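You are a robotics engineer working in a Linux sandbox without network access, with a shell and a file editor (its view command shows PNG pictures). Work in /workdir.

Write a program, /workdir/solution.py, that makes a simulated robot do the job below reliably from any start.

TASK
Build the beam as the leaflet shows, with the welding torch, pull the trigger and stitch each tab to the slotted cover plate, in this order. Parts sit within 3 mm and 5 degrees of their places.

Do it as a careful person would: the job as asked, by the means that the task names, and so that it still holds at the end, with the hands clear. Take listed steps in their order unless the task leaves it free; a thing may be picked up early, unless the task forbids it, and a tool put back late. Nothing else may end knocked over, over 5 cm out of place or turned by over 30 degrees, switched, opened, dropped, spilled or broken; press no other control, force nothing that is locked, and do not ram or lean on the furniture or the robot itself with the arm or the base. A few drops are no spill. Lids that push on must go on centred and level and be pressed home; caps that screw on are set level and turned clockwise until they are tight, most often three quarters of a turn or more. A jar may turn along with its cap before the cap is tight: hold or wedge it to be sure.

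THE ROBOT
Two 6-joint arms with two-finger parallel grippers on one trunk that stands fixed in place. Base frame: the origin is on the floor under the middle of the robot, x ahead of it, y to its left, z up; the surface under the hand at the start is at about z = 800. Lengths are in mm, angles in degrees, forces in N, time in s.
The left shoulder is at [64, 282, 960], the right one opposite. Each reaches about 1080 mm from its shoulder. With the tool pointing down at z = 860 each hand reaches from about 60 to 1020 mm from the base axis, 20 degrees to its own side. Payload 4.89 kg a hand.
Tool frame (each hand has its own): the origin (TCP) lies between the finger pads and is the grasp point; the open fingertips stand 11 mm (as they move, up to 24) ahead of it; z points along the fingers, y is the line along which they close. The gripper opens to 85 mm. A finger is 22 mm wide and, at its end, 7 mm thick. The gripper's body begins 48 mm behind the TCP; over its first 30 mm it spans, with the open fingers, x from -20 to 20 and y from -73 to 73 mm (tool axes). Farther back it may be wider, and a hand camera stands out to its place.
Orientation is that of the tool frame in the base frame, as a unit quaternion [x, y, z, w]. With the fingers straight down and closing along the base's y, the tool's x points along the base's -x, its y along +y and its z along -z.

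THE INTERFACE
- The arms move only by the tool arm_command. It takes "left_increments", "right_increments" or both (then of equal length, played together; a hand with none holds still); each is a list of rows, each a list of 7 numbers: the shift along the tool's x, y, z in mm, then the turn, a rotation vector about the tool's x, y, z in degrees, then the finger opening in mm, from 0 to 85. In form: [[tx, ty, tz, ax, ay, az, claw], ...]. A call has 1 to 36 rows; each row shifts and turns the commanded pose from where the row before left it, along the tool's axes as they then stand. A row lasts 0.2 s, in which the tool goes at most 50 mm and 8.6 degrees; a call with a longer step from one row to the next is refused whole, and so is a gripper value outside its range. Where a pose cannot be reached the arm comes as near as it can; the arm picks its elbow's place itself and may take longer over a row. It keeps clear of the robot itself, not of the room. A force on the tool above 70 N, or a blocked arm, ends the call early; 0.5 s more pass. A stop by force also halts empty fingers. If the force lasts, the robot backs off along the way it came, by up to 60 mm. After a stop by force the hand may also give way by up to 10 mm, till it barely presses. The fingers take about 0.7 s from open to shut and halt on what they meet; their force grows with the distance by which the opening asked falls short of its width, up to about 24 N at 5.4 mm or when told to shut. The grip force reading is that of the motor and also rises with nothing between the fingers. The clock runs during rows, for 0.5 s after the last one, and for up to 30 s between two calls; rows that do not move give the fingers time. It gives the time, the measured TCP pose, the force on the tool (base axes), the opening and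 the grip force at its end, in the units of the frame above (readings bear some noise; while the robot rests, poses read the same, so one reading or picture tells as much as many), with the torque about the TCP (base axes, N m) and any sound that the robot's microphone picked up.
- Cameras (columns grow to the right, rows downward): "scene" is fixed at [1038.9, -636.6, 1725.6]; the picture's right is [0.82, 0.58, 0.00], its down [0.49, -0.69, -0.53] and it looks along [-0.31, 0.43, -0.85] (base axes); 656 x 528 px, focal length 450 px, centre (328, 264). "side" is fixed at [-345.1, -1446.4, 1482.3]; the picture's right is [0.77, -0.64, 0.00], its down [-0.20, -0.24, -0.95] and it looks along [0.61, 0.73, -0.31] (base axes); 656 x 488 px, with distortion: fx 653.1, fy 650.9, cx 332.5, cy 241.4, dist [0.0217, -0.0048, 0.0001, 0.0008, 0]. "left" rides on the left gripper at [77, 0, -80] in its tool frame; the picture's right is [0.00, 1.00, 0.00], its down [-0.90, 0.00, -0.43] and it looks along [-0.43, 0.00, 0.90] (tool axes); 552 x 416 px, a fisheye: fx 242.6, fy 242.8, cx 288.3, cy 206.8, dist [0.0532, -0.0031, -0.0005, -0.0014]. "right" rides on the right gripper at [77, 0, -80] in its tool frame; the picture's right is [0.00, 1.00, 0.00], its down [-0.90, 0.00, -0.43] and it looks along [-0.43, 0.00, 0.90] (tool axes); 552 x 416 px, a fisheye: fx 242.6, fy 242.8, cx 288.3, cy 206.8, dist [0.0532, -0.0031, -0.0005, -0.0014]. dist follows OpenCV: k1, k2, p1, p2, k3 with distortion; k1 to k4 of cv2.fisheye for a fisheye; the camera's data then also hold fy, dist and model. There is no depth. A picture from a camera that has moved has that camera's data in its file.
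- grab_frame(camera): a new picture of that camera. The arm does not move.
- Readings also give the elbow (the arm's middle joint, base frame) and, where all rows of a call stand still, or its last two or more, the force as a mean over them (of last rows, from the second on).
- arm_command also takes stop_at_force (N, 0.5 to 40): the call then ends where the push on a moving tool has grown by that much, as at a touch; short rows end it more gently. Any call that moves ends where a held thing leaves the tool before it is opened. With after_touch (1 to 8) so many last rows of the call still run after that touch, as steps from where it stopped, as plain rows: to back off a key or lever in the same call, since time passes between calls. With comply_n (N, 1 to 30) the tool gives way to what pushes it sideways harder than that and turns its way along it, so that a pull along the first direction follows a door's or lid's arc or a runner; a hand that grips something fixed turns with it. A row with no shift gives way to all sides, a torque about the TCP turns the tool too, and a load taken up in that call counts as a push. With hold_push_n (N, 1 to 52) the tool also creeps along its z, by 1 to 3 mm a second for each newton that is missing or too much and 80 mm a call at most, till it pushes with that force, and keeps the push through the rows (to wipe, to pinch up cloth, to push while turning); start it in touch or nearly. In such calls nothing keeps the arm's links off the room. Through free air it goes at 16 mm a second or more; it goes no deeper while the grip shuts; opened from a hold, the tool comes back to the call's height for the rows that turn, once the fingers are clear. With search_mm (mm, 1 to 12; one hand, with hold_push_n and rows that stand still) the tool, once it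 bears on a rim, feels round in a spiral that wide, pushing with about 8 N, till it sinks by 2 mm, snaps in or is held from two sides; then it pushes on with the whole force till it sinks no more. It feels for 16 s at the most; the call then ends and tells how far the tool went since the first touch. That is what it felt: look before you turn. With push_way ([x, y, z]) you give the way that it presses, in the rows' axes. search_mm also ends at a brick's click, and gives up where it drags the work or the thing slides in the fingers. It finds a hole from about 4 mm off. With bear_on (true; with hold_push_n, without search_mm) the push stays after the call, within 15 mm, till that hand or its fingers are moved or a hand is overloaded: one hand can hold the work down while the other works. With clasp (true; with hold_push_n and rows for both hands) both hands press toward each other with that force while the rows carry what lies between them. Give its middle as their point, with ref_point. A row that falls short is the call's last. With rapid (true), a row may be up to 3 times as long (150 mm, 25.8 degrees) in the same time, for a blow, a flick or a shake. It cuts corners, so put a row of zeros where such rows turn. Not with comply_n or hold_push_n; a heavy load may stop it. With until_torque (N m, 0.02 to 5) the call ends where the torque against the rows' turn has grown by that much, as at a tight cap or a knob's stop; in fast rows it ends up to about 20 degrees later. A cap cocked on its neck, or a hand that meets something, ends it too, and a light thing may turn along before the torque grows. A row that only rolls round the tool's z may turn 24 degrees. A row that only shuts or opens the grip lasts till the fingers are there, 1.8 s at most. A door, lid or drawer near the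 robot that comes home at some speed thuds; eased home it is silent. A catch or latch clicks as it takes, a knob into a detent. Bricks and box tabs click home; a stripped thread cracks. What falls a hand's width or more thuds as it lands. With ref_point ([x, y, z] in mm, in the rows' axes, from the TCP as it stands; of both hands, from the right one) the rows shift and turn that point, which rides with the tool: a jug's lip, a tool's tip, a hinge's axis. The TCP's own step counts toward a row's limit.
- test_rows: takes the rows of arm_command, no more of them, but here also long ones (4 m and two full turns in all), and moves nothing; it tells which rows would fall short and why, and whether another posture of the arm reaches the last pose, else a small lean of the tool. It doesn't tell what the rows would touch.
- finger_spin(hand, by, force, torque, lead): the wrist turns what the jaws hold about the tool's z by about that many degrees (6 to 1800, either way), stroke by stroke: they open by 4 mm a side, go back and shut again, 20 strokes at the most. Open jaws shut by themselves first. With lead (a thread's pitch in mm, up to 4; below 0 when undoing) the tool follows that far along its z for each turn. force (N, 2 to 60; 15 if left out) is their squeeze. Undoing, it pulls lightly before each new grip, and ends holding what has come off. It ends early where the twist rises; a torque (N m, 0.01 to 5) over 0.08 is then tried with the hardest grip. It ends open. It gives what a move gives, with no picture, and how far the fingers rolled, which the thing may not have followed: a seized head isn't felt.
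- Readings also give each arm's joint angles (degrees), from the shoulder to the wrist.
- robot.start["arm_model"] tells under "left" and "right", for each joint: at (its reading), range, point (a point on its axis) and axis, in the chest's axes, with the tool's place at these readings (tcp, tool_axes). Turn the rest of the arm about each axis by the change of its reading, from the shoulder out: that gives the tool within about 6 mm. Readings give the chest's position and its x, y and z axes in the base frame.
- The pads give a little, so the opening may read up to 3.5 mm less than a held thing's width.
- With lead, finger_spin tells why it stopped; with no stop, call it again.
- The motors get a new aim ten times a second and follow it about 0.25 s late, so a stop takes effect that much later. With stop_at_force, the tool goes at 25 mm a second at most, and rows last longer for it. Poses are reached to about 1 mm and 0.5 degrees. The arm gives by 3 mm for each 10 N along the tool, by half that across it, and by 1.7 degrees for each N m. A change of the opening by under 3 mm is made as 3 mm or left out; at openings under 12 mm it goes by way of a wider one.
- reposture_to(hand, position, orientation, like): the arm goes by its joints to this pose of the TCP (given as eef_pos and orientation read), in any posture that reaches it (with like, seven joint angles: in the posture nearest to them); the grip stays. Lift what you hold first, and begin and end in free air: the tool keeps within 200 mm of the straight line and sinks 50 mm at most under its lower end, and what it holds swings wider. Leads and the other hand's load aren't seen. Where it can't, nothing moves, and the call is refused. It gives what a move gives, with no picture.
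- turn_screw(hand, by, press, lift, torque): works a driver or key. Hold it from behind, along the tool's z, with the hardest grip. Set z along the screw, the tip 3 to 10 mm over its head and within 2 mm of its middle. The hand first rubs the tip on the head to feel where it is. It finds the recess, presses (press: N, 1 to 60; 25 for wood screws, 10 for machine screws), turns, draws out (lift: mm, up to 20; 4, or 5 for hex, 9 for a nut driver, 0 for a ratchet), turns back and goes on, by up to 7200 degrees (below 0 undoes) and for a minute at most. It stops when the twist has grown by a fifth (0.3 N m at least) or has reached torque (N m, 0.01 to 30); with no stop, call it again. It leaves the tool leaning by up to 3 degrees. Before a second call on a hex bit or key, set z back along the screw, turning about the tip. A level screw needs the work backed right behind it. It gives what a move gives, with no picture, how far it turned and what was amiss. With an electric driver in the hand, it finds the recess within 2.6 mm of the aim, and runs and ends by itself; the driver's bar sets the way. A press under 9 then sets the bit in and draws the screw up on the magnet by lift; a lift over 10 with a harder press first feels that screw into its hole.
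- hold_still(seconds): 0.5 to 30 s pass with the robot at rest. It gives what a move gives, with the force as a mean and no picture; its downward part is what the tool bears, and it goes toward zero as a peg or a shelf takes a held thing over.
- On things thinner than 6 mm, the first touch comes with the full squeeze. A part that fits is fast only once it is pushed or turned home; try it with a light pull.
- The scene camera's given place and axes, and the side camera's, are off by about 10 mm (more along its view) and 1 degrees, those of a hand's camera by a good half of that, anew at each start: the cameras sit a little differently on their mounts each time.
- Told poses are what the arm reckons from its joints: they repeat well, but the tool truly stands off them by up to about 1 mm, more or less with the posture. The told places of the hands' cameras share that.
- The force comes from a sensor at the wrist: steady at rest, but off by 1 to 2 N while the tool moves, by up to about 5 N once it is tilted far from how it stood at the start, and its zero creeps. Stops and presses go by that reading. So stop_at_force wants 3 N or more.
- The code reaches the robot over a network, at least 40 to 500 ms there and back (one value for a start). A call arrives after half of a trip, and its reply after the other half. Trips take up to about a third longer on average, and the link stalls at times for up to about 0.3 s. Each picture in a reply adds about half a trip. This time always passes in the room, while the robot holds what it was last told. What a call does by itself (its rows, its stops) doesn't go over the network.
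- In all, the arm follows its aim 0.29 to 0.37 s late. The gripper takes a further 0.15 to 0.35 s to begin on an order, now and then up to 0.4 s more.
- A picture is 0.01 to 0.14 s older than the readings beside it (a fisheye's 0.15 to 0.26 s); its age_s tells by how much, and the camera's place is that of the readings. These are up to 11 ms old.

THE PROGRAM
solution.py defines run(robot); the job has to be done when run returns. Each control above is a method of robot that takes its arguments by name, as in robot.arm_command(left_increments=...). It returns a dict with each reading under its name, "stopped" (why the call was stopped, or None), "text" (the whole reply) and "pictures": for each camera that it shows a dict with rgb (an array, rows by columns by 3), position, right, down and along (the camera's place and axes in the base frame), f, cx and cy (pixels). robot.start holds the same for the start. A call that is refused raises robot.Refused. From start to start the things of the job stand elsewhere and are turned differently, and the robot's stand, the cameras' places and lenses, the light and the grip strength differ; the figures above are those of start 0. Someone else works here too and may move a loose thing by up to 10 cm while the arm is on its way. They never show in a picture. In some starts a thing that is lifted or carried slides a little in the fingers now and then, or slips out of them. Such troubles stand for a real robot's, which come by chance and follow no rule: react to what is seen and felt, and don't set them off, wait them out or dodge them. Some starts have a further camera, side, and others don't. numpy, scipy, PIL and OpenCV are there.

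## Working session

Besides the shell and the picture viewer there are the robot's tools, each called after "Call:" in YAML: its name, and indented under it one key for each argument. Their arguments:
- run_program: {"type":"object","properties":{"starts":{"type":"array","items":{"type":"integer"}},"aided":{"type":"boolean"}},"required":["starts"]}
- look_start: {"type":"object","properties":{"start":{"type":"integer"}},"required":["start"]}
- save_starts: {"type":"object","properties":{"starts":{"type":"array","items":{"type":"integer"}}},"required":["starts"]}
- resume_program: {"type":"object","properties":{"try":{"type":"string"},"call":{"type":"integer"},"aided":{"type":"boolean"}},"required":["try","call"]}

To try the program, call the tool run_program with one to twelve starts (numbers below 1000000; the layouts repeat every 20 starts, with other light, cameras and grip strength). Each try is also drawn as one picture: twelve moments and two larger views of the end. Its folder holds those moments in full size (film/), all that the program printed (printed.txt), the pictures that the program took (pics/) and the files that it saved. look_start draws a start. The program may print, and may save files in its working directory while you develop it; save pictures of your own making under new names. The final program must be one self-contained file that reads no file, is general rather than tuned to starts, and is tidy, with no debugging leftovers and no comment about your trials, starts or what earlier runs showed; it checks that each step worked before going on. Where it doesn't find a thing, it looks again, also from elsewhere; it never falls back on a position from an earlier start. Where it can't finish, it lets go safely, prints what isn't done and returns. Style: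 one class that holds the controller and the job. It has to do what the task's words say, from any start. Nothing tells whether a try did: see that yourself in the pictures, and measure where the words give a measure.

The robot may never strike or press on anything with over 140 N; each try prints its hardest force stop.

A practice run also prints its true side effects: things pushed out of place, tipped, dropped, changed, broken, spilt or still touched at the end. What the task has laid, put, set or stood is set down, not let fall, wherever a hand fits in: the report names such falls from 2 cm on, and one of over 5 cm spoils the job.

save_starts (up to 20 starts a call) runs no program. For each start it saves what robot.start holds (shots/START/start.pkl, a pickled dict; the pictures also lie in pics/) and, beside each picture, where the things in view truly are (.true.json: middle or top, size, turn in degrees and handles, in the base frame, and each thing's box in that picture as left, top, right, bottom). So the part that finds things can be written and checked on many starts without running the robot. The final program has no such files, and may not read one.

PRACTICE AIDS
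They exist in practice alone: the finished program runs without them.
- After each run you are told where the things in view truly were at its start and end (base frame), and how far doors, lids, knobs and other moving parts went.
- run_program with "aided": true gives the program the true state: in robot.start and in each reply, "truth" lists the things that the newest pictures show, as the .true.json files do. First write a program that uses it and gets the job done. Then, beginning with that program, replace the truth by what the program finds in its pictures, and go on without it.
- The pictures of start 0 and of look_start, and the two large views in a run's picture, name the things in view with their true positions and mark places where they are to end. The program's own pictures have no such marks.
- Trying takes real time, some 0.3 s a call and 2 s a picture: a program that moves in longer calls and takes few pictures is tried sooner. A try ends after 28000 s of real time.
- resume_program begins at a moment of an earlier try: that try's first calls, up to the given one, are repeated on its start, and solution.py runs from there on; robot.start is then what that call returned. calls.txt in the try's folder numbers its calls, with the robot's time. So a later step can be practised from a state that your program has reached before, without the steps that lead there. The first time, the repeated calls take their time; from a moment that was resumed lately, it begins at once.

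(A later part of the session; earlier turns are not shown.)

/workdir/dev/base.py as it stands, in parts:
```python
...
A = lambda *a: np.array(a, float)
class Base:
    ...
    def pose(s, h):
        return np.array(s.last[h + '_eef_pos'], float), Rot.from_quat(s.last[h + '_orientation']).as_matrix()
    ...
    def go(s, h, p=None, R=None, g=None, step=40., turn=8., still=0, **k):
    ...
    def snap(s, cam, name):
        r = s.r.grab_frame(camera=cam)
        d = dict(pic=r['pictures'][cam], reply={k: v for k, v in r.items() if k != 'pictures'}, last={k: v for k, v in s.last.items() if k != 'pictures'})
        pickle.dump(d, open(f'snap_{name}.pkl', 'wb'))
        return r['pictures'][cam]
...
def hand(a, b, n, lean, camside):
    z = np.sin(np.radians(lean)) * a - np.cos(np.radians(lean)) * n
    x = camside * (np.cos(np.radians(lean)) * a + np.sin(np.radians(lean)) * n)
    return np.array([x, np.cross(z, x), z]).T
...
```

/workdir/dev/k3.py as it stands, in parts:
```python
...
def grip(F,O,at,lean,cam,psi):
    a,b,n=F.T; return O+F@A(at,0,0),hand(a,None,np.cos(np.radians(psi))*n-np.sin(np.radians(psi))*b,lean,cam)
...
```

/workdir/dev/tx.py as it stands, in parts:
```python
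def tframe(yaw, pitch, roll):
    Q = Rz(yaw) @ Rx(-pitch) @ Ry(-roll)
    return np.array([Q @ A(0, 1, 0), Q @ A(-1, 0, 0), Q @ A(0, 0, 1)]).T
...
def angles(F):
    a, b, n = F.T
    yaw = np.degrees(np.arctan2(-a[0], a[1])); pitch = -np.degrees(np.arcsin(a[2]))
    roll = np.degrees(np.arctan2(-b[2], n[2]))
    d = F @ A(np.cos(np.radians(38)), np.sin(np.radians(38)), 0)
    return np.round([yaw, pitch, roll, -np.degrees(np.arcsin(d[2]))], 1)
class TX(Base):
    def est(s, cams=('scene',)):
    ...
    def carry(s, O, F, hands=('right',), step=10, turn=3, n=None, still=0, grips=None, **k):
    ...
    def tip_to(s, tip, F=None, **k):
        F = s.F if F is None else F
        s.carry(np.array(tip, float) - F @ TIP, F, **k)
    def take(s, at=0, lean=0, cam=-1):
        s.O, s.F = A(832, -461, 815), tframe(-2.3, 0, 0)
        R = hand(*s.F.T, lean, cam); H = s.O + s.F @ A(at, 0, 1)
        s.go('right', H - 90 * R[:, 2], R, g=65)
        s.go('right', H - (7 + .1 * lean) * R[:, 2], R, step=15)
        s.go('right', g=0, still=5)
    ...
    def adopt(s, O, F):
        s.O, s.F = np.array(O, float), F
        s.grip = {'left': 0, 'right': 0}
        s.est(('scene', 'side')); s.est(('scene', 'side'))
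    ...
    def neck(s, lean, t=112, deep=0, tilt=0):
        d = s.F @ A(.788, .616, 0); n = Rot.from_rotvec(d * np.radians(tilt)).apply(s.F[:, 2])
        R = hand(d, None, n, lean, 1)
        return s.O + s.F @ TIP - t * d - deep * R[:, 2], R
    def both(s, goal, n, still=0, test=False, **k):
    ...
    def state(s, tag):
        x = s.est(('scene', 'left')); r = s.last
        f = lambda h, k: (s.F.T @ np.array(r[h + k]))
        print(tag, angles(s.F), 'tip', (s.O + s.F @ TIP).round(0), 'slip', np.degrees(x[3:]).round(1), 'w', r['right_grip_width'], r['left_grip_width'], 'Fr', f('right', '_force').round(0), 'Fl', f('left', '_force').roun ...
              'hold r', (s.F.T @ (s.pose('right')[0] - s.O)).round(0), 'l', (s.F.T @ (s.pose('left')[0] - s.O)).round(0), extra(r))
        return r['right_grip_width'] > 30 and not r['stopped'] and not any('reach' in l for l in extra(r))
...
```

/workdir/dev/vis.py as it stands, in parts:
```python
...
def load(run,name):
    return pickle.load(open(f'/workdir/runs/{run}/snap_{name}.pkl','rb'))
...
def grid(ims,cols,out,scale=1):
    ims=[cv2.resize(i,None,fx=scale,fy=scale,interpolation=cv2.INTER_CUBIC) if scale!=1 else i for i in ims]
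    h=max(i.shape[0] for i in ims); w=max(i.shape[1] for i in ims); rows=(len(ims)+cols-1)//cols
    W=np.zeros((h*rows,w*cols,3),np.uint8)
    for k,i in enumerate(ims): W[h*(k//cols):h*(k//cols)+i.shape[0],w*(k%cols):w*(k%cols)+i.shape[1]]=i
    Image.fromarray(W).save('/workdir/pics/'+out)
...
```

Call:
resume_program:
  try: "006_start0"
  call: 83
  aided: true

```text
start 0: the program ran to its end; ended at 241 s after 49 calls; force stops 0; side effects: torch/cap is still touched; picture: runs/025_start0/film.png
truly, at the start (base frame, mm): long notched rail middle [665.0, 197.0, 829.0], turned 0.0 degrees; long notched rail middle [665.0, 157.0, 829.0], turned 0.0 degrees; short cross rib middle [584.0, 87.0, 831.0], turned -90.0 degrees; short cross rib middle [638.0, 87.0, 831.0], turned -90.0 degrees; short cross rib middle [692.0, 87.0, 831.0], turned -90.0 degrees; short cross rib middle [746.0, 87.0, 831.0], turned -90.0 degrees; slotted cover plate middle [665.0, -9.0, 827.0], turned 0.0 degrees; welding torch middle [795.0, -341.0, 814.0], turned -144.0 degrees; trigger mode dial middle [780.0, 395.0, 1068.0], turned to 0.0 degrees (shut 0.0, open 70.0); current dial middle [780.0, 515.0, 1068.0], turned to 100.0 degrees (shut 0.0, open 200.0); welding magnet middle [605.0, 276.0, 808.0], turned 10.0 degrees; steel test coupon middle [600.0, -385.0, 803.0], turned -86.0 degrees; magnetic earth clamp middle [595.0, 415.0, 831.0], turned -90.0 degrees; welder power switch middle [780.0, 530.0, 985.0], turned to 90.0 degrees (shut 0.0, open 90.0); beam jig middle [635.0, -185.0, 813.0], turned -90.0 degrees; steel test coupon middle [682.0, -393.0, 803.0], turned -94.0 degrees
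truly, at the end (base frame, mm): long notched rail middle [615.0, -185.0, 832.0], turned -90.0 degrees; long notched rail middle [655.0, -185.0, 832.0], turned -90.0 degrees; short cross rib middle [636.0, -259.0, 834.0], turned 0.0 degrees; short cross rib middle [635.0, -210.0, 834.0], turned 0.0 degrees; short cross rib middle [635.0, -160.0, 834.0], turned 0.0 degrees; short cross rib middle [635.0, -110.0, 834.0], turned 0.0 degrees; slotted cover plate middle [635.0, -185.0, 855.0], turned -90.0 degrees; welding torch middle [682.0, -409.0, 895.0], turned -114.0 degrees; gas nozzle middle [629.0, -241.0, 901.0], turned -140.0 degrees; steel test coupon middle [682.0, -393.0, 803.0], turned -94.0 degrees; steel test coupon middle [600.0, -385.0, 803.0], turned -86.0 degrees; torch trigger middle [708.0, -483.0, 897.0], slid to -0.0 (shut 0.0, open 4.0); beam jig middle [635.0, -185.0, 813.0], turned -90.0 degrees; flat steel plate middle [908.0, -329.0, 803.0], turned -88.0 degrees; pliers middle [683.0, -612.0, 808.0], turned -82.0 degrees; wire brush middle [595.0, -650.0, 820.0], turned 93.0 degrees
truly, parts that move: trigger mode dial turns from 0 (shut) to 70 (open) degrees: 0 at the start, 0 to 0 on the way, 0 at the end; current dial turns from 0 (shut) to 200 (open) degrees: 100 at the start, 100 to 100 on the way, 100 at the end; welder power switch turns from 0 (shut) to 90 (open) degrees: 90 at the start, 90 to 90 on the way, 90 at the end; torch trigger slides from 0 (shut) to 4 (open) mm: -0 at the start, -0 to 4.1 on the way, -0 at the end
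staged [ 6.3 -4.3 -3.5 -5.5] tip [640. -54. 849.] slip [ 0.6 -0.2 -0. ] w 40.0 15.1 Fr [-3. -3. 10.] Fl [ 0. -1.  1.] Tr [-0.07 -0.11  0.21] Tl [ 0.06 -0.17 -0.46] hold r [37.  1.  4.] l [233.  28.  -4.] ['heard: click']
off right 4.2 []
(2, -4, 0) [ 1.5 -7.  -1.2 -6.3] tip [690. -99. 932.] slip [ 1.1 -3.1 -0.5] w 40.3 15.7 Fr [ -3.  -1. -11.] Fl [3. 0. 1.] Tr [0.1  0.1  0.22] Tl [ 0.06 -0.09 -0.49] hold r [37.  1.  5.] l [232.  27.  -2.] []
off right 6.8 []
(-5, 8, 8) [-4.6  6.4  8.8 10.4] tip [ 659. -119.  919.] slip [-0.9 -1.7  0.2] w 40.3 15.7 Fr [ -3.  -5. -17.] Fl [6. 3. 6.] Tr [0.08 0.15 0.38] Tl [ 0.07 -0.01 -0.5 ] hold r [37.  2.  5.] l [232.  27.  -3.] []
off left 5.1 []
off right 7.2 []
(-12, 18, 20) [-11.5  17.4  20.   25.9] tip [ 644. -138.  906.] slip [-0.1 -0.7  0.2] w 40.3 15.1 Fr [ -4.  -7. -19.] Fl [10.  6.  9.] Tr [ 0.07 -0.06  0.3 ] Tl [ 0.12  0.12 -0.58] hold r [37.  1.  5.] l [232.  27.  -3.] []
off left 5.4 []
off right 8.1 []
(-17, 25, 30) [-16.4  24.5  29.7  37.2] tip [ 638. -159.  891.] slip [-0.  -0.7  0.3] w 40.3 15.1 Fr [ -2.  -7. -22.] Fl [ 9.  6. 12.] Tr [0.07 0.05 0.3 ] Tl [ 0.15  0.18 -0.53] hold r [37.  2.  5.] l [231.  26.  -4.] []
off left 5.3 []
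off right 8.3 []
(-20, 28, 38) [-19.8  27.6  38.5  44.8] tip [ 635. -159.  875.] slip [-0.5 -0.4 -0.1] w 40.3 15.1 Fr [  1.  -5. -23.] Fl [ 8.  6. 13.] Tr [-0.    0.06  0.24] Tl [ 0.13  0.15 -0.53] hold r [37.  1.  6.] l [231.  26.  -5.] []
off left 6.2 []
off right 7.8 []
(-20, 28, 38) [-13.2  20.2  33.9  36.5] tip [ 614. -237.  898.] slip [  1.3 -10.    0.5] w 41.2 12.9 Fr [  3.  -2. -19.] Fl [ 6.  3. 11.] Tr [-0.13  0.01  0.64] Tl [ 0.22 -0.02 -0.2 ] hold r [36. -0. 19.] l [220.  22. -25.] []
off left 5.1 []
off right 8.5 []
(-20, 28, 38) [-19.6  27.7  38.   44.6] tip [ 636. -110.  874.] slip [-0.2 -0.4  0.1] w 41.2 12.0 Fr [  2.  -2. -21.] Fl [ 6.  4. 12.] Tr [-0.15 -0.23  0.43] Tl [ 0.1   0.1  -0.49] hold r [36. -0. 21.] l [219.  21. -25.] []
STOP stopped in row 15 (right hand): the held thing left the tool; the commanded pose is now the measured one
(-20, 28, 38) [ 12.9 -11.1  61.3  22.2] tip [ 615. -217.  889.] slip [-26.7 -50.4  -7.6] w 15.1 16.0 Fr [ 0. -1.  1.] Fl [ 0.  4. -4.] Tr [-0.03 -0.04 -0.13] Tl [ 0.73 -0.64 -0.68] hold r [133. -86. 152.] l [207.  22.  -6.] ['stopped in row 15 (right hand): the held thing left the tool; the commanded pose is now the measured one']
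```

```bash
cd /workdir; cat >> dev/tx.py <<'EOF'
    def hang(s, z=925, t=104):
        C = ('scene', 'left')
        s.take(-5, 15, 1)
        s.carry(s.O + A(0, 0, 30), tframe(0, -8, 0)); s.est()
        s.carry(A(635 + 125, -185 - 190, 862), tframe(2, -14, 0)); s.est()
        s.carry(A(635 + 125, -185 - 190, 850), tframe(2, -17, 0), step=3, still=2); s.est()
        P, R = s.neck(-10, t, -4, 0)
        s.go('left', P - 110 * R[:, 2], R, g=55); s.est(C)
        P, R = s.neck(-10, t, -4, 0)
        s.go('left', P, R, step=15, still=1)
        s.go('left', g=0, still=5); s.state('neck')
        s.go('right', g=70, still=4); s.state('free')
        s.go('left', s.aim['left'][0] * [1, 1, 0] + A(0, 0, z), step=8, still=2); s.state('hung')
    def deep(s, at, deep, lean=0, psi=0, cam=1, off=2):
        a, b, n = s.F.T; c, d = np.cos(np.radians(psi)), np.sin(np.radians(psi))
        R = hand(a, None, c * n - d * b, lean, cam); T = s.O + s.F @ A(at, off, 0) + deep * R[:, 2]
        s.go('right', T, R, g=70, step=10, turn=5, still=1); f = s.last['right_force']
        s.go('right', g=0, still=6); s.state(f'deep {at} {deep} f0 {f}')
        print('    trig', s.T.get('torch trigger', {}).get('now'), 'in tool', (s.pose('right')[1].T @ (s.O + s.F @ A(at, 0, 0) - s.pose('right')[0])).round(1), 'ff', s.last['right_finger_force'])
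EOF
cat > dev/e22.py <<'EOF'
def run(robot):
    b = TX(robot); b.quiet = True
    b.hang(935)
    for at, dp in ((44, 8), (44, 16), (44, 22), (44, 28), (10, 28), (-25, 28)):
        b.deep(at, dp); b.snap('right', f'r{at}_{dp}')
        b.go('right', g=70, still=4); b.est(('scene', 'left'))
EOF
cat dev/base.py dev/tx.py dev/e22.py > solution.py
```

```text
(no output)
```

Call:
resume_program:
  try: "006_start0"
  call: 83
  aided: true

```text
start 0: the program ran to its end; ended at 269 s after 70 calls; force stops 0; side effects: none; picture: runs/026_start0/film.png
truly, at the start (base frame, mm): long notched rail middle [665.0, 197.0, 829.0], turned 0.0 degrees; long notched rail middle [665.0, 157.0, 829.0], turned 0.0 degrees; short cross rib middle [584.0, 87.0, 831.0], turned -90.0 degrees; short cross rib middle [638.0, 87.0, 831.0], turned -90.0 degrees; short cross rib middle [692.0, 87.0, 831.0], turned -90.0 degrees; short cross rib middle [746.0, 87.0, 831.0], turned -90.0 degrees; slotted cover plate middle [665.0, -9.0, 827.0], turned 0.0 degrees; welding torch middle [795.0, -341.0, 814.0], turned -144.0 degrees; trigger mode dial middle [780.0, 395.0, 1068.0], turned to 0.0 degrees (shut 0.0, open 70.0); current dial middle [780.0, 515.0, 1068.0], turned to 100.0 degrees (shut 0.0, open 200.0); welding magnet middle [605.0, 276.0, 808.0], turned 10.0 degrees; steel test coupon middle [600.0, -385.0, 803.0], turned -86.0 degrees; magnetic earth clamp middle [595.0, 415.0, 831.0], turned -90.0 degrees; welder power switch middle [780.0, 530.0, 985.0], turned to 90.0 degrees (shut 0.0, open 90.0); beam jig middle [635.0, -185.0, 813.0], turned -90.0 degrees; steel test coupon middle [682.0, -393.0, 803.0], turned -94.0 degrees
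truly, at the end (base frame, mm): long notched rail middle [615.0, -185.0, 832.0], turned -90.0 degrees; long notched rail middle [655.0, -185.0, 832.0], turned -90.0 degrees; short cross rib middle [636.0, -259.0, 834.0], turned 0.0 degrees; short cross rib middle [636.0, -210.0, 834.0], turned 0.0 degrees; short cross rib middle [635.0, -160.0, 834.0], turned 0.0 degrees; short cross rib middle [635.0, -110.0, 834.0], turned 0.0 degrees; slotted cover plate middle [635.0, -185.0, 854.0], turned -89.0 degrees; welding torch middle [711.0, -255.0, 907.0], turned -141.0 degrees; gas nozzle middle [673.0, -91.0, 958.0], turned -141.0 degrees; torch trigger middle [734.0, -327.0, 884.0], slid to -0.0 (shut 0.0, open 4.0); steel test coupon middle [682.0, -393.0, 803.0], turned -94.0 degrees; beam jig middle [635.0, -185.0, 813.0], turned -90.0 degrees; steel test coupon middle [600.0, -385.0, 803.0], turned -86.0 degrees; flat steel plate middle [908.0, -329.0, 803.0], turned -88.0 degrees; pliers middle [683.0, -612.0, 808.0], turned -82.0 degrees; beam parts board middle [665.0, 85.0, 812.0], turned -90.0 degrees
truly, parts that move: trigger mode dial turns from 0 (shut) to 70 (open) degrees: 0 at the start, 0 to 0 on the way, 0 at the end; current dial turns from 0 (shut) to 200 (open) degrees: 100 at the start, 100 to 100 on the way, 100 at the end; welder power switch turns from 0 (shut) to 90 (open) degrees: 90 at the start, 90 to 90 on the way, 90 at the end; torch trigger slides from 0 (shut) to 4 (open) mm: -0 at the start, -0 to 4.1 on the way, -0 at the end
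neck [ 2.6 -1.8  0.  -1.4] tip [653. -65. 859.] slip [ 0.  -0.   0.6] w 35.6 15.1 Fr [-2.  1. -9.] Fl [ 2. -1.  1.] Tr [ 0.03 -0.03  0.26] Tl [ 0.05 -0.05 -0.35] hold r [-12.  -0.   3.] l [232.  27.  -6.] []
free [ 3.1 -6.3 -4.  -7.4] tip [652. -68. 868.] slip [ 4.1 -4.5  0.6] w 70.0 14.8 Fr [ 1. -0. -3.] Fl [-1. -0.  1.] Tr [ 0.12 -0.16  0.07] Tl [ 0.11 -0.18 -0.26] hold r [-9.  3. 25.] l [232.  27.  -6.] []
hung [  2.5 -16.5  -1.1 -13.6] tip [653. -69. 963.] slip [ -3.  -10.2  -0.1] w 70.0 14.8 Fr [ 0. -0. -3.] Fl [-4. -0. -4.] Tr [ 0.14 -0.15  0.04] Tl [ 0.06 -0.21 -0.2 ] hold r [-25.  -1. -13.] l [231.  27.  -6.] []
deep 44 8 f0 [0.1, 0.3, -1.5] [  2.6 -16.9  -1.2 -14. ] tip [653. -69. 964.] slip [ 0.2 -0.3  0.1] w 39.2 14.8 Fr [-0.  0. -1.] Fl [-3. -1. -4.] Tr [0.02 0.02 0.05] Tl [ 0.09 -0.24 -0.15] hold r [43.  2. -8.] l [231.  28.  -6.] ['heard: click']
    trig 4.1 in tool [ 0.7  1.7 -7.6] ff 23.3
deep 44 16 f0 [-0.4, 0.2, -0.8] [  2.6 -17.2  -0.  -13.4] tip [653. -69. 963.] slip [-1.2 -0.3 -0. ] w 40.3 14.8 Fr [-2. -0. -0.] Fl [-1.  0. -4.] Tr [ 0.09 -0.14  0.08] Tl [-0.03 -0.02 -0.29] hold r [ 43.   3. -17.] l [231.  27.  -6.] ['heard: click']
    trig 4.0 in tool [  1.1   2.  -17.3] ff 20.3
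deep 44 22 f0 [0.1, 0.5, -0.4] [  2.8 -16.7  -0.1 -13.2] tip [653. -69. 962.] slip [0.2 0.6 0.1] w 42.0 14.8 Fr [ 2.  0. -1.] Fl [-4. -1. -3.] Tr [0.04 0.08 0.08] Tl [ 0.08  0.11 -0.15] hold r [ 43.   2. -25.] l [231.  27.  -5.] ['heard: click']
    trig 4.0 in tool [  1.2   1.8 -24.6] ff 11.9
deep 44 28 f0 [0.2, -0.1, -1.0] [  3.  -17.4  -0.6 -14. ] tip [652. -70. 964.] slip [ 0.1 -0.2  0. ] w 43.7 14.8 Fr [-0.  0.  0.] Fl [-3. -1. -5.] Tr [ 0.18 -0.15  0.1 ] Tl [ 0.05 -0.19 -0.15] hold r [ 43.   2. -28.] l [231.  27.  -6.] ['heard: click']
    trig 4.0 in tool [  1.1   2.2 -27.7] ff 8.1
deep 10 28 f0 [0.3, 1.4, -1.0] [  2.4 -17.2  -1.1 -14.1] tip [653. -69. 964.] slip [ 0.4  0.1 -0.5] w 38.1 14.8 Fr [-1. -2.  0.] Fl [-2.  0. -4.] Tr [0.23 0.05 0.01] Tl [ 0.08 -0.18 -0.31] hold r [  9.   0. -29.] l [231.  27.  -6.] []
    trig -0.0 in tool [  0.7   0.2 -28.8] ff 8.0
deep -25 28 f0 [-0.1, 0.7, -0.4] [  2.2 -17.3  -1.8 -14.6] tip [653. -69. 965.] slip [ 0.4 -0.2 -0.4] w 37.5 15.1 Fr [ 1. -1. -1.] Fl [-4.  0. -4.] Tr [ 0.18  0.07 -0.04] Tl [ 0.03 -0.05 -0.36] hold r [-26.   0. -28.] l [231.  27.  -6.] []
    trig -0.0 in tool [  0.7   0.3 -28.5] ff 8.3
```

```bash
cd /workdir/dev; python -c "
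from vis import *
ims=[load('026_start0',n)['pic']['rgb'][130:,130:450] for n in ('r44_8','r44_16','r44_22','r44_28','r10_28','r-25_28')]
grid([(255*(i/255.)**.6).astype(np.uint8) for i in ims],3,'a.png',1.3)
"
```

```text
(no output)
```

View /workdir/pics/a.png

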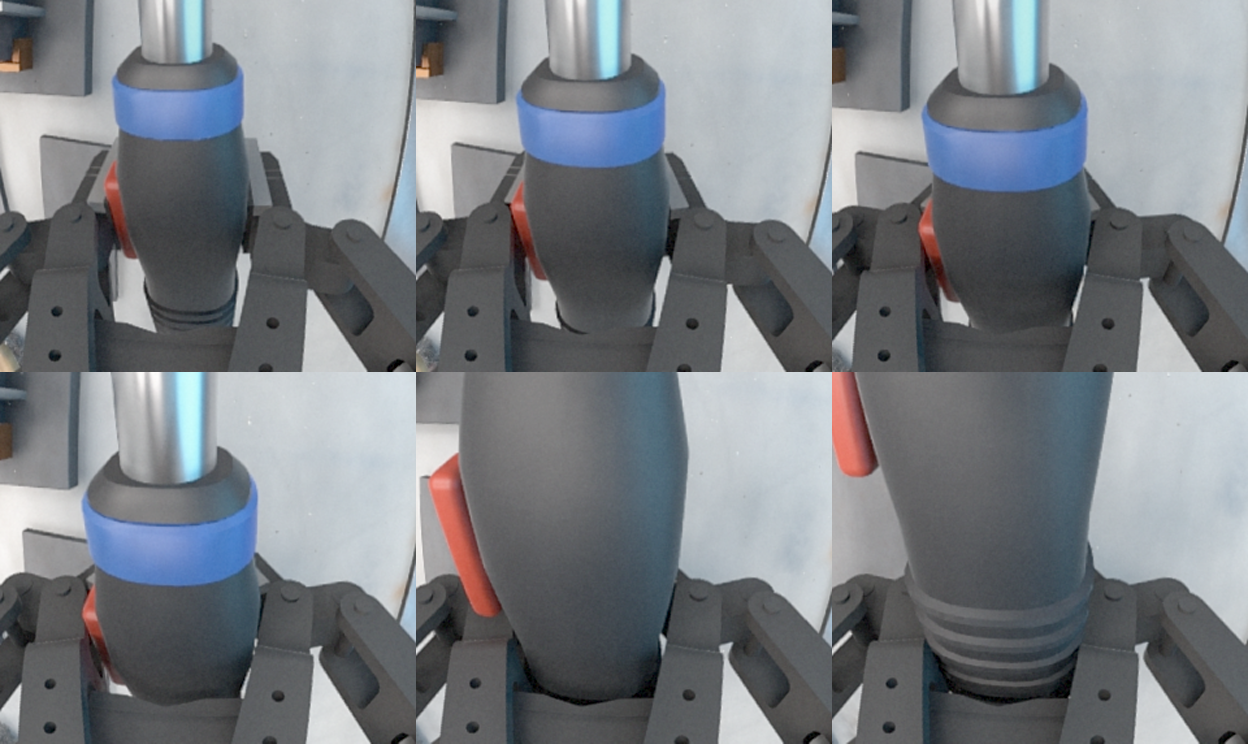

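```bash
cd /workdir; grep -n "" runs/026_start0/calls.txt | sed -n 104,118p; cat > dev/e23.py <<'EOF'
def run(robot):
    b = TX(robot); b.quiet = True
    b.hang(935)
    b.deep(30, 30)
    b.go('left', g=55, still=4); b.go('left', b.aim['left'][0] + A(-30, 60, 130)); b.state('alone')
    for q in ((2, -4, 0, 670, -80, 955), (-3, 8, 8, 660, -120, 935), (-6, 18, 20, 645, -140, 925), (-8, 25, 30, 640, -160, 910), (-10, 28, 38, 635, -160, 895), (-10, 28, 38, 635, -260, 895), (-10, 28, 38, 635, -110, 895)):
        b.tip_to(q[3:], tframe(*q[:3]), still=3)
        if not b.state(str(q[:3])): break
        print('    trig', b.T.get('torch trigger', {}).get('now'), 'in tool', (b.pose('right')[1].T @ (b.O + b.F @ A(30, 0, 0) - b.pose('right')[0])).round(1), (b.pose('right')[1].T @ b.F[:, 0]).round(2))
    b.snap('scene', 'a'); b.snap('side', 'as'); b.snap('left', 'l'); b.snap('right', 'r')
EOF
cat dev/base.py dev/tx.py dev/e23.py > solution.py
```

```text
104:104 209.1 s grab_frame
105:105 209.4 s grab_frame
106:106 212.0 s arm_command
107:107 214.6 s arm_command
108:108 214.8 s grab_frame
109:109 215.2 s grab_frame
110:110 215.5 s grab_frame
111:111 218.0 s arm_command
112:112 218.2 s grab_frame
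113:113 218.6 s grab_frame
114:114 219.9 s arm_command
115:115 222.7 s arm_command
116:116 223.0 s grab_frame
117:117 223.3 s grab_frame
118:118 223.7 s grab_frame
```

Call:
resume_program:
  try: "006_start0"
  call: 83
  aided: true

```text
start 0: the program ran to its end; ended at 237 s after 46 calls; force stops 0; side effects: none; picture: runs/027_start0/film.png
truly, at the start (base frame, mm): long notched rail middle [665.0, 197.0, 829.0], turned 0.0 degrees; long notched rail middle [665.0, 157.0, 829.0], turned 0.0 degrees; short cross rib middle [584.0, 87.0, 831.0], turned -90.0 degrees; short cross rib middle [638.0, 87.0, 831.0], turned -90.0 degrees; short cross rib middle [692.0, 87.0, 831.0], turned -90.0 degrees; short cross rib middle [746.0, 87.0, 831.0], turned -90.0 degrees; slotted cover plate middle [665.0, -9.0, 827.0], turned 0.0 degrees; welding torch middle [795.0, -341.0, 814.0], turned -144.0 degrees; trigger mode dial middle [780.0, 395.0, 1068.0], turned to 0.0 degrees (shut 0.0, open 70.0); current dial middle [780.0, 515.0, 1068.0], turned to 100.0 degrees (shut 0.0, open 200.0); welding magnet middle [605.0, 276.0, 808.0], turned 10.0 degrees; steel test coupon middle [600.0, -385.0, 803.0], turned -86.0 degrees; magnetic earth clamp middle [595.0, 415.0, 831.0], turned -90.0 degrees; welder power switch middle [780.0, 530.0, 985.0], turned to 90.0 degrees (shut 0.0, open 90.0); beam jig middle [635.0, -185.0, 813.0], turned -90.0 degrees; steel test coupon middle [682.0, -393.0, 803.0], turned -94.0 degrees
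truly, at the end (base frame, mm): long notched rail middle [615.0, -185.0, 832.0], turned -90.0 degrees; long notched rail middle [655.0, -185.0, 832.0], turned -90.0 degrees; short cross rib middle [636.0, -259.0, 834.0], turned 0.0 degrees; short cross rib middle [636.0, -210.0, 834.0], turned 0.0 degrees; short cross rib middle [636.0, -160.0, 834.0], turned 0.0 degrees; short cross rib middle [635.0, -110.0, 834.0], turned 0.0 degrees; slotted cover plate middle [635.0, -185.0, 854.0], turned -89.0 degrees; welding torch middle [747.0, -298.0, 814.0], turned -144.0 degrees; gas nozzle middle [722.0, -124.0, 813.0], turned -144.0 degrees; steel test coupon middle [682.0, -393.0, 803.0], turned -94.0 degrees; torch trigger middle [764.0, -375.0, 815.0], slid to -0.0 (shut 0.0, open 4.0); steel test coupon middle [600.0, -385.0, 803.0], turned -86.0 degrees; beam jig middle [635.0, -185.0, 813.0], turned -90.0 degrees; beam parts board middle [665.0, 85.0, 812.0], turned -90.0 degrees; leaflet middle [908.0, 62.0, 933.0], turned -91.0 degrees; pliers middle [683.0, -612.0, 808.0], turned -82.0 degrees
truly, parts that move: trigger mode dial turns from 0 (shut) to 70 (open) degrees: 0 at the start, 0 to 0 on the way, 0 at the end; current dial turns from 0 (shut) to 200 (open) degrees: 100 at the start, 100 to 100 on the way, 100 at the end; welder power switch turns from 0 (shut) to 90 (open) degrees: 90 at the start, 90 to 90 on the way, 90 at the end; torch trigger slides from 0 (shut) to 4 (open) mm: -0 at the start, -0 to 4 on the way, -0 at the end
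neck [ 2.8 -1.7  0.  -1.3] tip [652. -65. 858.] slip [-0.   0.3  0.5] w 35.6 15.1 Fr [-2. -0. -9.] Fl [ 2. -2.  1.] Tr [ 0.1  -0.08  0.29] Tl [ 0.04 -0.06 -0.34] hold r [-12.  -1.   2.] l [232.  27.  -5.] []
free [ 3.1 -6.3 -3.4 -7.1] tip [652. -66. 867.] slip [ 3.5 -4.6  0.4] w 70.0 15.1 Fr [ 1. -1. -2.] Fl [-1. -0.  1.] Tr [ 0.17 -0.05  0.11] Tl [ 0.11 -0.19 -0.27] hold r [-9.  2. 25.] l [232.  28.  -5.] []
hung [  2.5 -16.2  -1.1 -13.4] tip [653. -68. 961.] slip [ -2.4 -10.   -0.2] w 70.0 15.1 Fr [ 1. -1. -2.] Fl [-3. -0. -5.] Tr [ 0.19 -0.07  0.08] Tl [ 0.05 -0.22 -0.17] hold r [-24.  -2. -14.] l [231.  28.  -5.] []
deep 30 30 f0 [0.2, 0.6, -1.3] [  2.5 -16.6  -0.6 -13.4] tip [653. -68. 961.] slip [-0.6 -0.4  0.1] w 44.5 15.1 Fr [-0.  0. -1.] Fl [-3. -0. -5.] Tr [-0.03  0.    0.03] Tl [ 0.11 -0.21 -0.24] hold r [ 29.   3. -29.] l [231.  28.  -5.] ['heard: click']
    trig 4.0 in tool [  1.1   2.3 -29. ] ff 7.9
alone [ 1.  -6.9  0.6 -5.1] tip [659. -55. 906.] slip [-1.4  9.7 -1.5] w 42.0 55.2 Fr [-1. -0. -2.] Fl [-0. -0.  0.] Tr [ 0.01 -0.02 -0.02] Tl [ 0.06 -0.06  0.  ] hold r [ 34.   3. -25.] l [305.  59. 158.] []
(2, -4, 0) [  0.5 -13.2  -1.2 -11.1] tip [ 678.  -84. 1001.] slip [ 1.  -9.2 -1.4] w 41.2 55.2 Fr [-1. -0. -8.] Fl [ 0. -0.  0.] Tr [ 0.01  0.02 -0.21] Tl [ 0.06  0.02 -0.02] hold r [ 31.   3. -23.] l [330.  80.  59.] []
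    trig 4.0 in tool [ -0.9   2.4 -22.9] [1.   0.04 0.  ]
(-3, 8, 8) [  0.9 -17.2   8.6  -8.4] tip [ 641. -129. 1054.] slip [ -0.3 -25.5   0.2] w 40.3 55.2 Fr [-2.  1. -8.] Fl [-0. -0.  0.] Tr [ 0.03 -0.19  0.11] Tl [ 0.05 -0.05 -0.01] hold r [ 23.   2. -16.] l [361.  42. -13.] []
    trig 4.0 in tool [ -0.5   1.4 -17.6] [ 0.9   0.03 -0.43]
(-6, 18, 20) [-0.4  6.   7.   9. ] tip [ 617. -126.  994.] slip [ 11.8 -12.9   2.6] w 39.5 55.2 Fr [ 1. -1. -8.] Fl [-0. -1.  0.] Tr [ 0.27 -1.41  0.36] Tl [ 0.07 -0.05  0.01] hold r [20.  1. -6.] l [350.   9.  63.] []
    trig 4.0 in tool [  4.8   2.  -10.3] [ 0.8   0.01 -0.6 ]
STOP stopped in row 8 (right hand): the held thing left the tool; the commanded pose is now the measured one
(-8, 25, 30) [-2.  0. -0.  0.] tip [ 704. -100.  812.] slip [ 28.2 -25.9  -0.8] w 0.0 55.2 Fr [-0. -0.  4.] Fl [-0. -1.  1.] Tr [ 0.13 -0.46 -0.11] Tl [ 0.06 -0.01 -0.01] hold r [ -9.  90. 250.] l [331. 105. 250.] ['heard: thud', 'stopped in row 8 (right hand): the held thing left the tool; the commanded pose is now the measured one']
```

```bash
cd /workdir; sed -n 104,110p runs/027_start0/calls.txt; cat > dev/e24.py <<'EOF'
def run(robot):
    b = TX(robot); b.quiet = True
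    B = ('left', 'right')
    b.O, b.F = A(760, -375, 870), tframe(2.5, -16.2, -1); b.adopt(b.O, b.F); b.grip['right'] = 70
    b.deep(40, 21)
    for q in ((2, -4, 0, 670, -80, 955), (-5, 8, 8, 660, -120, 925), (-12, 18, 20, 645, -140, 905), (-17, 25, 30, 640, -160, 890), (-20, 28, 38, 635, -160, 875), (-20, 28, 38, 635, -260, 875), (-20, 28, 38, 635, -110, 875), (-20, 28, 38, 635, -260, 875)):
        b.tip_to(q[3:], tframe(*q[:3]), hands=B, still=3)
        if not b.state(str(q[:3])): break
        print('    trig', b.T.get('torch trigger', {}).get('now'), 'in tool', (b.pose('right')[1].T @ (b.O + b.F @ A(40, 0, 0) - b.pose('right')[0])).round(1), b.last['right_finger_force'])
    b.snap('scene', 'a'); b.snap('side', 'as'); b.snap('left', 'l'); b.snap('right', 'r')
EOF
cat dev/base.py dev/tx.py dev/e24.py > solution.py
```

```text
104 208.7 s grab_frame
105 209.1 s grab_frame
106 211.6 s arm_command
107 214.3 s arm_command
108 214.5 s grab_frame
109 214.8 s grab_frame
110 217.4 s arm_command
```

Call:
resume_program:
  try: "027_start0"
  call: 105
  aided: true

```text
start 0: the program ran to its end; ended at 250 s after 36 calls; force stops 0; side effects: torch trigger is still touched; picture: runs/028_start0/film.png
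truly, at the start (base frame, mm): long notched rail middle [665.0, 197.0, 829.0], turned 0.0 degrees; long notched rail middle [665.0, 157.0, 829.0], turned 0.0 degrees; short cross rib middle [584.0, 87.0, 831.0], turned -90.0 degrees; short cross rib middle [638.0, 87.0, 831.0], turned -90.0 degrees; short cross rib middle [692.0, 87.0, 831.0], turned -90.0 degrees; short cross rib middle [746.0, 87.0, 831.0], turned -90.0 degrees; slotted cover plate middle [665.0, -9.0, 827.0], turned 0.0 degrees; welding torch middle [795.0, -341.0, 814.0], turned -144.0 degrees; trigger mode dial middle [780.0, 395.0, 1068.0], turned to 0.0 degrees (shut 0.0, open 70.0); current dial middle [780.0, 515.0, 1068.0], turned to 100.0 degrees (shut 0.0, open 200.0); welding magnet middle [605.0, 276.0, 808.0], turned 10.0 degrees; steel test coupon middle [600.0, -385.0, 803.0], turned -86.0 degrees; magnetic earth clamp middle [595.0, 415.0, 831.0], turned -90.0 degrees; welder power switch middle [780.0, 530.0, 985.0], turned to 90.0 degrees (shut 0.0, open 90.0); beam jig middle [635.0, -185.0, 813.0], turned -90.0 degrees; steel test coupon middle [682.0, -393.0, 803.0], turned -94.0 degrees
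truly, at the end (base frame, mm): long notched rail middle [615.0, -185.0, 832.0], turned -90.0 degrees; long notched rail middle [655.0, -185.0, 832.0], turned -90.0 degrees; short cross rib middle [636.0, -260.0, 835.0], turned 0.0 degrees; short cross rib middle [636.0, -210.0, 834.0], turned 0.0 degrees; short cross rib middle [636.0, -160.0, 834.0], turned 0.0 degrees; short cross rib middle [635.0, -110.0, 834.0], turned 0.0 degrees; slotted cover plate middle [635.0, -185.0, 855.0], turned -89.0 degrees; welding torch middle [618.0, -422.0, 995.0], turned -147.0 degrees; torch trigger middle [613.0, -484.0, 1043.0], slid to 4.0 (shut 0.0, open 4.0); gas nozzle middle [645.0, -279.0, 897.0], turned -147.0 degrees; steel test coupon middle [682.0, -393.0, 803.0], turned -94.0 degrees; steel test coupon middle [600.0, -385.0, 803.0], turned -86.0 degrees; beam jig middle [635.0, -185.0, 813.0], turned -90.0 degrees; wire brush middle [595.0, -650.0, 820.0], turned 93.0 degrees; pliers middle [683.0, -612.0, 808.0], turned -82.0 degrees; flat steel plate middle [908.0, -329.0, 803.0], turned -88.0 degrees
truly, parts that move: trigger mode dial turns from 0 (shut) to 70 (open) degrees: 0 at the start, 0 to 0 on the way, 0 at the end; current dial turns from 0 (shut) to 200 (open) degrees: 100 at the start, 100 to 100 on the way, 100 at the end; welder power switch turns from 0 (shut) to 90 (open) degrees: 90 at the start, 90 to 90 on the way, 90 at the end; torch trigger slides from 0 (shut) to 4 (open) mm: -0 at the start, -0 to 4 on the way, 4 at the end
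 0.07] Tl [ 0.02  0.01 -0.2 ] hold r [ 40.   2. -22.] l [231.  28.  -4.] ['heard: click']
    trig 4.0 in tool [  0.1   2.4 -22.5] ff 14.3
(2, -4, 0) [ 1.9 -6.1  1.2 -4.1] tip [670. -79. 959.] slip [-1.2 -2.1 -0.2] w 40.9 15.1 Fr [  3.   1. -10.] Fl [-3. -1.  1.] Tr [-0.03 -0.02 -0.02] Tl [ 0.06 -0.14 -0.28] hold r [ 39.   3. -22.] l [231.  28.  -4.] []
    trig 4.0 in tool [  0.6   2.5 -21.7] 17.5
off left 6.3 []
(-5, 8, 8) [-4.6  7.3  7.7 10.4] tip [ 659. -120.  930.] slip [ 0.3 -0.8  0.3] w 40.3 15.1 Fr [  4.  -3. -15.] Fl [-1.  2.  6.] Tr [-0.    0.04  0.15] Tl [ 0.17  0.05 -0.24] hold r [ 39.   3. -21.] l [231.  27.  -5.] []
    trig 4.0 in tool [  0.3   2.4 -21.1] 19.0
off left 6.9 []
(-12, 18, 20) [-11.8  17.1  19.3  25.3] tip [ 644. -139.  908.] slip [ 0.6 -0.9 -0.1] w 39.5 14.8 Fr [  5.  -6. -19.] Fl [1. 4. 9.] Tr [ 0.14 -0.02  0.05] Tl [ 0.17  0.08 -0.14] hold r [ 38.   2. -20.] l [230.  27.  -5.] []
    trig 4.0 in tool [  0.6   2.  -20.3] 19.6
off left 7.0 []
off right 4.9 []
(-17, 25, 30) [-17.   24.7  30.   37.5] tip [ 641. -159.  890.] slip [ 0.  -0.2 -0.2] w 39.2 15.1 Fr [  5.  -5. -21.] Fl [ 3.  5. 12.] Tr [ 0.24 -0.11  0.09] Tl [ 0.07  0.32 -0.21] hold r [ 38.   2. -20.] l [230.  26.  -5.] []
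    trig 4.0 in tool [  0.7   1.9 -20.3] 20.2
off left 6.1 []
off right 5.6 []
(-20, 28, 38) [-20.2  27.7  37.9  44.5] tip [ 636. -160.  875.] slip [ 0.2 -0.2 -0.3] w 39.2 15.1 Fr [  6.  -5. -21.] Fl [ 3.  5. 13.] Tr [ 0.35 -0.15  0.02] Tl [-0.    0.22 -0.21] hold r [ 38.   2. -20.] l [230.  27.  -5.] []
    trig 4.0 in tool [  0.8   1.8 -20. ] 19.6
off left 5.8 []
off right 5.4 []
(-20, 28, 38) [-19.8  28.3  38.4  45.2] tip [ 635. -261.  874.] slip [-0.5  0.1  0.3] w 39.2 15.1 Fr [  6.  -6. -20.] Fl [ 4.  6. 12.] Tr [ 0.3  -0.18  0.12] Tl [ 0.04  0.25 -0.23] hold r [ 38.   2. -20.] l [230.  27.  -5.] []
    trig 4.0 in tool [  0.5   2.  -19.7] 20.1
off left 6.3 []
off right 5.2 []
(-20, 28, 38) [-19.8  27.7  38.1  44.6] tip [ 634. -109.  876.] slip [-0.2 -0.4 -0. ] w 39.2 15.1 Fr [  4.  -4. -22.] Fl [ 3.  4. 13.] Tr [ 0.31 -0.2   0.08] Tl [ 0.03  0.28 -0.29] hold r [ 37.   2. -19.] l [230.  27.  -5.] []
    trig 4.0 in tool [  1.1   1.9 -19.4] 20.3
off left 6.0 []
off right 5.0 []
(-20, 28, 38) [-20.3  27.5  39.   45. ] tip [ 637. -259.  875.] slip [-0.8 -0.2 -0.6] w 39.2 15.1 Fr [  5.  -6. -21.] Fl [ 5.  6. 13.] Tr [ 0.28 -0.23  0.14] Tl [ 0.06  0.25 -0.32] hold r [ 38.   2. -19.] l [230.  27.  -6.] []
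    trig 4.0 in tool [  0.8   1.6 -18.8] 20.2
```

```bash
cd /workdir; cat > dev/e25.py <<'EOF'
def run(robot):
    b = TX(robot); b.quiet = True
    B = ('left', 'right')
    b.O, b.F = A(760, -375, 870), tframe(2.5, -16.2, -1); b.adopt(b.O, b.F); b.grip['right'] = 70
    import io, contextlib
    def hush(f, *a, **k):
        with contextlib.redirect_stdout(io.StringIO()): return f(*a, **k)
    def line(tag):
        b.est(('scene', 'left')); r = b.last
        print(tag, angles(b.F), 'in', (b.pose('right')[1].T @ (b.O + b.F @ A(40, 0, 0) - b.pose('right')[0])).round(1), 'l', (b.F.T @ (b.pose('left')[0] - b.O)).round(0), 'Fr', (b.F.T @ r['right_force']).round(0), 'Tr', (b.F.T @ r['right_torque']).round(2)[0], 'w', r['right_grip_width'], r['right_finger_force'], 'trig', b.T.get('torch trigger', {}).get('now'), 't', r['time_s'], r['stopped'] or '')
    for ypr in ((-8, 30, 28), (-12, 20, 45), (-3, 42, 18), (-14, 12, 58)):
        hush(b.deep, 40, 22); line('grip'); O0, F0 = b.O.copy(), b.F.copy(); a0 = dict(b.aim)
        way = [(A(2, -4, 0), (670, -80, 955)), (A(*ypr) * .35, (660, -120, 930)), (A(*ypr) * .7, (645, -150, 905)), (A(*ypr), (635, -160, 880))]
        for q, p in way: hush(b.tip_to, p, tframe(*q), hands=B)
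        line(str(ypr))
        for k in range(3):
            for y in (-110, -160, -210, -260):
                hush(b.tip_to, (635, y, 880), hands=B); hush(b.tip_to, (635, y, 868), hands=B, still=5)
            line('   ')
        for q, p in way[::-1]: hush(b.tip_to, p, tframe(*q), hands=B)
        b.both(a0, 10, still=2); b.O, b.F = O0, F0; line('back')
        b.go('right', g=70, still=5); b.est(('scene', 'left'))
EOF
cat dev/base.py dev/tx.py dev/e25.py > solution.py
```

```text
(no output)
```

Call:
resume_program:
  try: "027_start0"
  call: 105
  aided: true

```text
start 0: the program ran to its end; ended at 573 s after 212 calls; force stops 0; side effects: none; picture: runs/029_start0/film.png
truly, at the start (base frame, mm): long notched rail middle [665.0, 197.0, 829.0], turned 0.0 degrees; long notched rail middle [665.0, 157.0, 829.0], turned 0.0 degrees; short cross rib middle [584.0, 87.0, 831.0], turned -90.0 degrees; short cross rib middle [638.0, 87.0, 831.0], turned -90.0 degrees; short cross rib middle [692.0, 87.0, 831.0], turned -90.0 degrees; short cross rib middle [746.0, 87.0, 831.0], turned -90.0 degrees; slotted cover plate middle [665.0, -9.0, 827.0], turned 0.0 degrees; welding torch middle [795.0, -341.0, 814.0], turned -144.0 degrees; trigger mode dial middle [780.0, 395.0, 1068.0], turned to 0.0 degrees (shut 0.0, open 70.0); current dial middle [780.0, 515.0, 1068.0], turned to 100.0 degrees (shut 0.0, open 200.0); welding magnet middle [605.0, 276.0, 808.0], turned 10.0 degrees; steel test coupon middle [600.0, -385.0, 803.0], turned -86.0 degrees; magnetic earth clamp middle [595.0, 415.0, 831.0], turned -90.0 degrees; welder power switch middle [780.0, 530.0, 985.0], turned to 90.0 degrees (shut 0.0, open 90.0); beam jig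 middle [635.0, -185.0, 813.0], turned -90.0 degrees; steel test coupon middle [682.0, -393.0, 803.0], turned -94.0 degrees
truly, at the end (base frame, mm): long notched rail middle [615.0, -184.0, 832.0], turned -90.0 degrees; long notched rail middle [655.0, -184.0, 832.0], turned -90.0 degrees; short cross rib middle [634.0, -259.0, 834.0], turned 0.0 degrees; short cross rib middle [636.0, -210.0, 834.0], turned 0.0 degrees; short cross rib middle [636.0, -159.0, 834.0], turned 0.0 degrees; short cross rib middle [636.0, -110.0, 835.0], turned 0.0 degrees; slotted cover plate middle [635.0, -184.0, 855.0], turned -92.0 degrees; welding torch middle [712.0, -254.0, 915.0], turned -141.0 degrees; torch trigger middle [733.0, -325.0, 891.0], slid to -0.0 (shut 0.0, open 4.0); gas nozzle middle [676.0, -90.0, 969.0], turned -141.0 degrees; steel test coupon middle [682.0, -393.0, 803.0], turned -94.0 degrees; beam jig middle [635.0, -185.0, 813.0], turned -90.0 degrees; flat steel plate middle [908.0, -329.0, 803.0], turned -88.0 degrees; steel test coupon middle [600.0, -385.0, 803.0], turned -86.0 degrees; leaflet middle [908.0, 62.0, 933.0], turned -91.0 degrees; beam parts board middle [670.0, 92.0, 812.0], turned -92.0 degrees
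truly, parts that move: trigger mode dial turns from 0 (shut) to 70 (open) degrees: 0 at the start, 0 to 0 on the way, 0 at the end; current dial turns from 0 (shut) to 200 (open) degrees: 100 at the start, 100 to 100 on the way, 100 at the end; welder power switch turns from 0 (shut) to 90 (open) degrees: 90 at the start, 90 to 90 on the way, 90 at the end; torch trigger slides from 0 (shut) to 4 (open) mm: -0 at the start, -0 to 4.1 on the way, -0 at the end
 w 39.2 19.8 trig 4.0 t 283.1 
back [  2.8 -17.7   0.  -13.9] in [  0.9   1.9 -20.7] l [230.  27.  -6.] Fr [-3.  2. -1.] Tr -0.03 w 42.0 16.7 trig 4.0 t 296.8 
grip [  3.  -17.7  -0.6 -14.2] in [ -0.4   2.5 -24.8] l [230.  27.  -6.] Fr [ 0. -1. -0.] Tr 0.03 w 41.7 12.2 trig 4.0 t 305.4 
(-12, 20, 45) [-11.2  17.2  38.9  37.1] in [ -0.4   1.7 -20.8] l [229.  26.  -7.] Fr [ -2.  -1. -18.] Tr 0.08 w 39.2 19.0 trig 4.0 t 316.7 
    [-11.5  17.6  38.6  37.2] in [ -0.4   1.7 -20.6] l [229.  26.  -6.] Fr [ -4.  -3. -19.] Tr 0.06 w 39.2 19.2 trig 4.0 t 334.2 
    [-11.8  17.4  38.5  37. ] in [ -0.6   1.6 -20.4] l [229.  25.  -8.] Fr [ -4.  -3. -19.] Tr 0.08 w 38.9 20.3 trig 4.0 t 353.7 
    [-12.1  17.9  37.8  37. ] in [ -0.5   1.2 -19.9] l [228.  25.  -8.] Fr [ -5.  -4. -19.] Tr 0.24 w 38.9 19.2 trig 4.0 t 373.4 
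back [  2.7 -17.1  -6.  -17. ] in [ -0.9   1.7 -22.3] l [229.  25.  -7.] Fr [-10.  -1.  -3.] Tr 0.05 w 41.2 12.8 trig 4.0 t 387.3 
grip [  2.8 -17.7  -5.3 -17.1] in [ -4.8   2.2 -25.1] l [229.  25.  -7.] Fr [ 0. -1. -0.] Tr 0.17 w 41.7 12.6 trig 4.0 t 396.2 
(-3, 42, 18) [-2.7 40.6 18.2 41.2] in [ -4.1   1.7 -23. ] l [228.  25.  -9.] Fr [  1.  -1. -19.] Tr 0.19 w 40.3 15.9 trig 4.0 t 407.1 
    [-3.  41.2 18.4 41.7] in [ -3.9   1.7 -22.5] l [227.  25.  -8.] Fr [  1.  -5. -17.] Tr 0.43 w 40.3 17.7 trig 4.0 t 424.6 
    [-3.3 41.2 19.2 42.2] in [ -3.8   2.2 -21.9] l [227.  25.  -9.] Fr [  1.  -5. -17.] Tr 0.31 w 40.0 18.9 trig 4.0 t 444.2 
    [-3.4 41.4 18.3 41.8] in [ -4.    1.9 -20.8] l [227.  25.  -9.] Fr [  1.  -5. -18.] Tr 0.33 w 39.5 20.3 trig 4.0 t 463.8 
back [  2.3 -17.7  -1.2 -14.6] in [ -4.5   2.5 -23.1] l [228.  26.  -9.] Fr [-8. -1. -2.] Tr 0.27 w 42.0 13.5 trig 4.0 t 478.0 
grip [  2.2 -18.   -1.8 -15.2] in [ -8.4   2.2 -24.8] l [228.  25.  -9.] Fr [-1. -1. -1.] Tr 0.13 w 41.7 12.5 trig 4.0 t 485.9 
(-14, 12, 58) [-14.1  11.5  52.5  39.5] in [ -8.3   1.4 -20.7] l [227.  24. -11.] Fr [  2.   5. -20.] Tr 0.0 w 39.5 20.2 trig 4.1 t 496.5 
    [-14.   11.7  50.3  38.6] in [ -8.1   1.8 -18.6] l [227.  24. -11.] Fr [  2.   2. -19.] Tr 0.07 w 39.5 21.7 trig 4.1 t 514.1 
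    [-13.4  11.2  49.9  37.9] in [ -8.3   1.9 -17. ] l [227.  23. -11.] Fr [  2.   2. -19.] Tr 0.09 w 39.2 23.4 trig 4.1 t 533.6 
    [-11.4   9.3  46.4  34.6] in [ -7.7   1.6 -13.7] l [225.  21. -17.] Fr [ -1.  -0. -18.] Tr 0.11 w 39.5 23.4 trig 4.1 t 553.2 
back [  1.6 -19.6  -9.1 -20.8] in [-6.9  1.8 -7.5] l [223.  22. -18.] Fr [10.  3.  6.] Tr 0.11 w 39.5 23.5 trig 4.1 t 567.5
```

```bash
cd /workdir; head -7 runs/029_start0/printed.txt
```

```text
grip [  2.5 -16.2  -0.6 -13.1] in [  0.9   2.3 -23.6] l [231.  28.  -4.] Fr [ 1. -0. -1.] Tr 0.03 w 42.0 13.0 trig 4.0 t 216.0 
(-8, 30, 28) [-6.6 26.6 26.1 36.5] in [  1.5   2.2 -21.4] l [230.  27.  -5.] Fr [  4.  -2. -20.] Tr 0.12 w 40.0 19.0 trig 4.0 t 226.1 
    [-6.7 26.8 25.9 36.5] in [  1.4   1.9 -20.1] l [230.  27.  -5.] Fr [  1.  -5. -18.] Tr 0.27 w 39.5 20.1 trig 4.0 t 243.6 
    [-6.6 26.7 25.4 36.1] in [  1.1   1.7 -19.6] l [230.  27.  -5.] Fr [ -1.  -5. -18.] Tr 0.29 w 39.2 20.0 trig 4.0 t 263.2 
    [-6.5 26.1 25.8 35.9] in [  1.3   1.8 -19.6] l [229.  26.  -6.] Fr [ -4.  -6. -17.] Tr 0.32 w 39.2 19.8 trig 4.0 t 283.1 
back [  2.8 -17.7   0.  -13.9] in [  0.9   1.9 -20.7] l [230.  27.  -6.] Fr [-3.  2. -1.] Tr -0.03 w 42.0 16.7 trig 4.0 t 296.8 
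grip [  3.  -17.7  -0.6 -14.2] in [ -0.4   2.5 -24.8] l [230.  27.  -6.] Fr [ 0. -1. -0.] Tr 0.03 w 41.7 12.2 trig 4.0 t 305.4 
```

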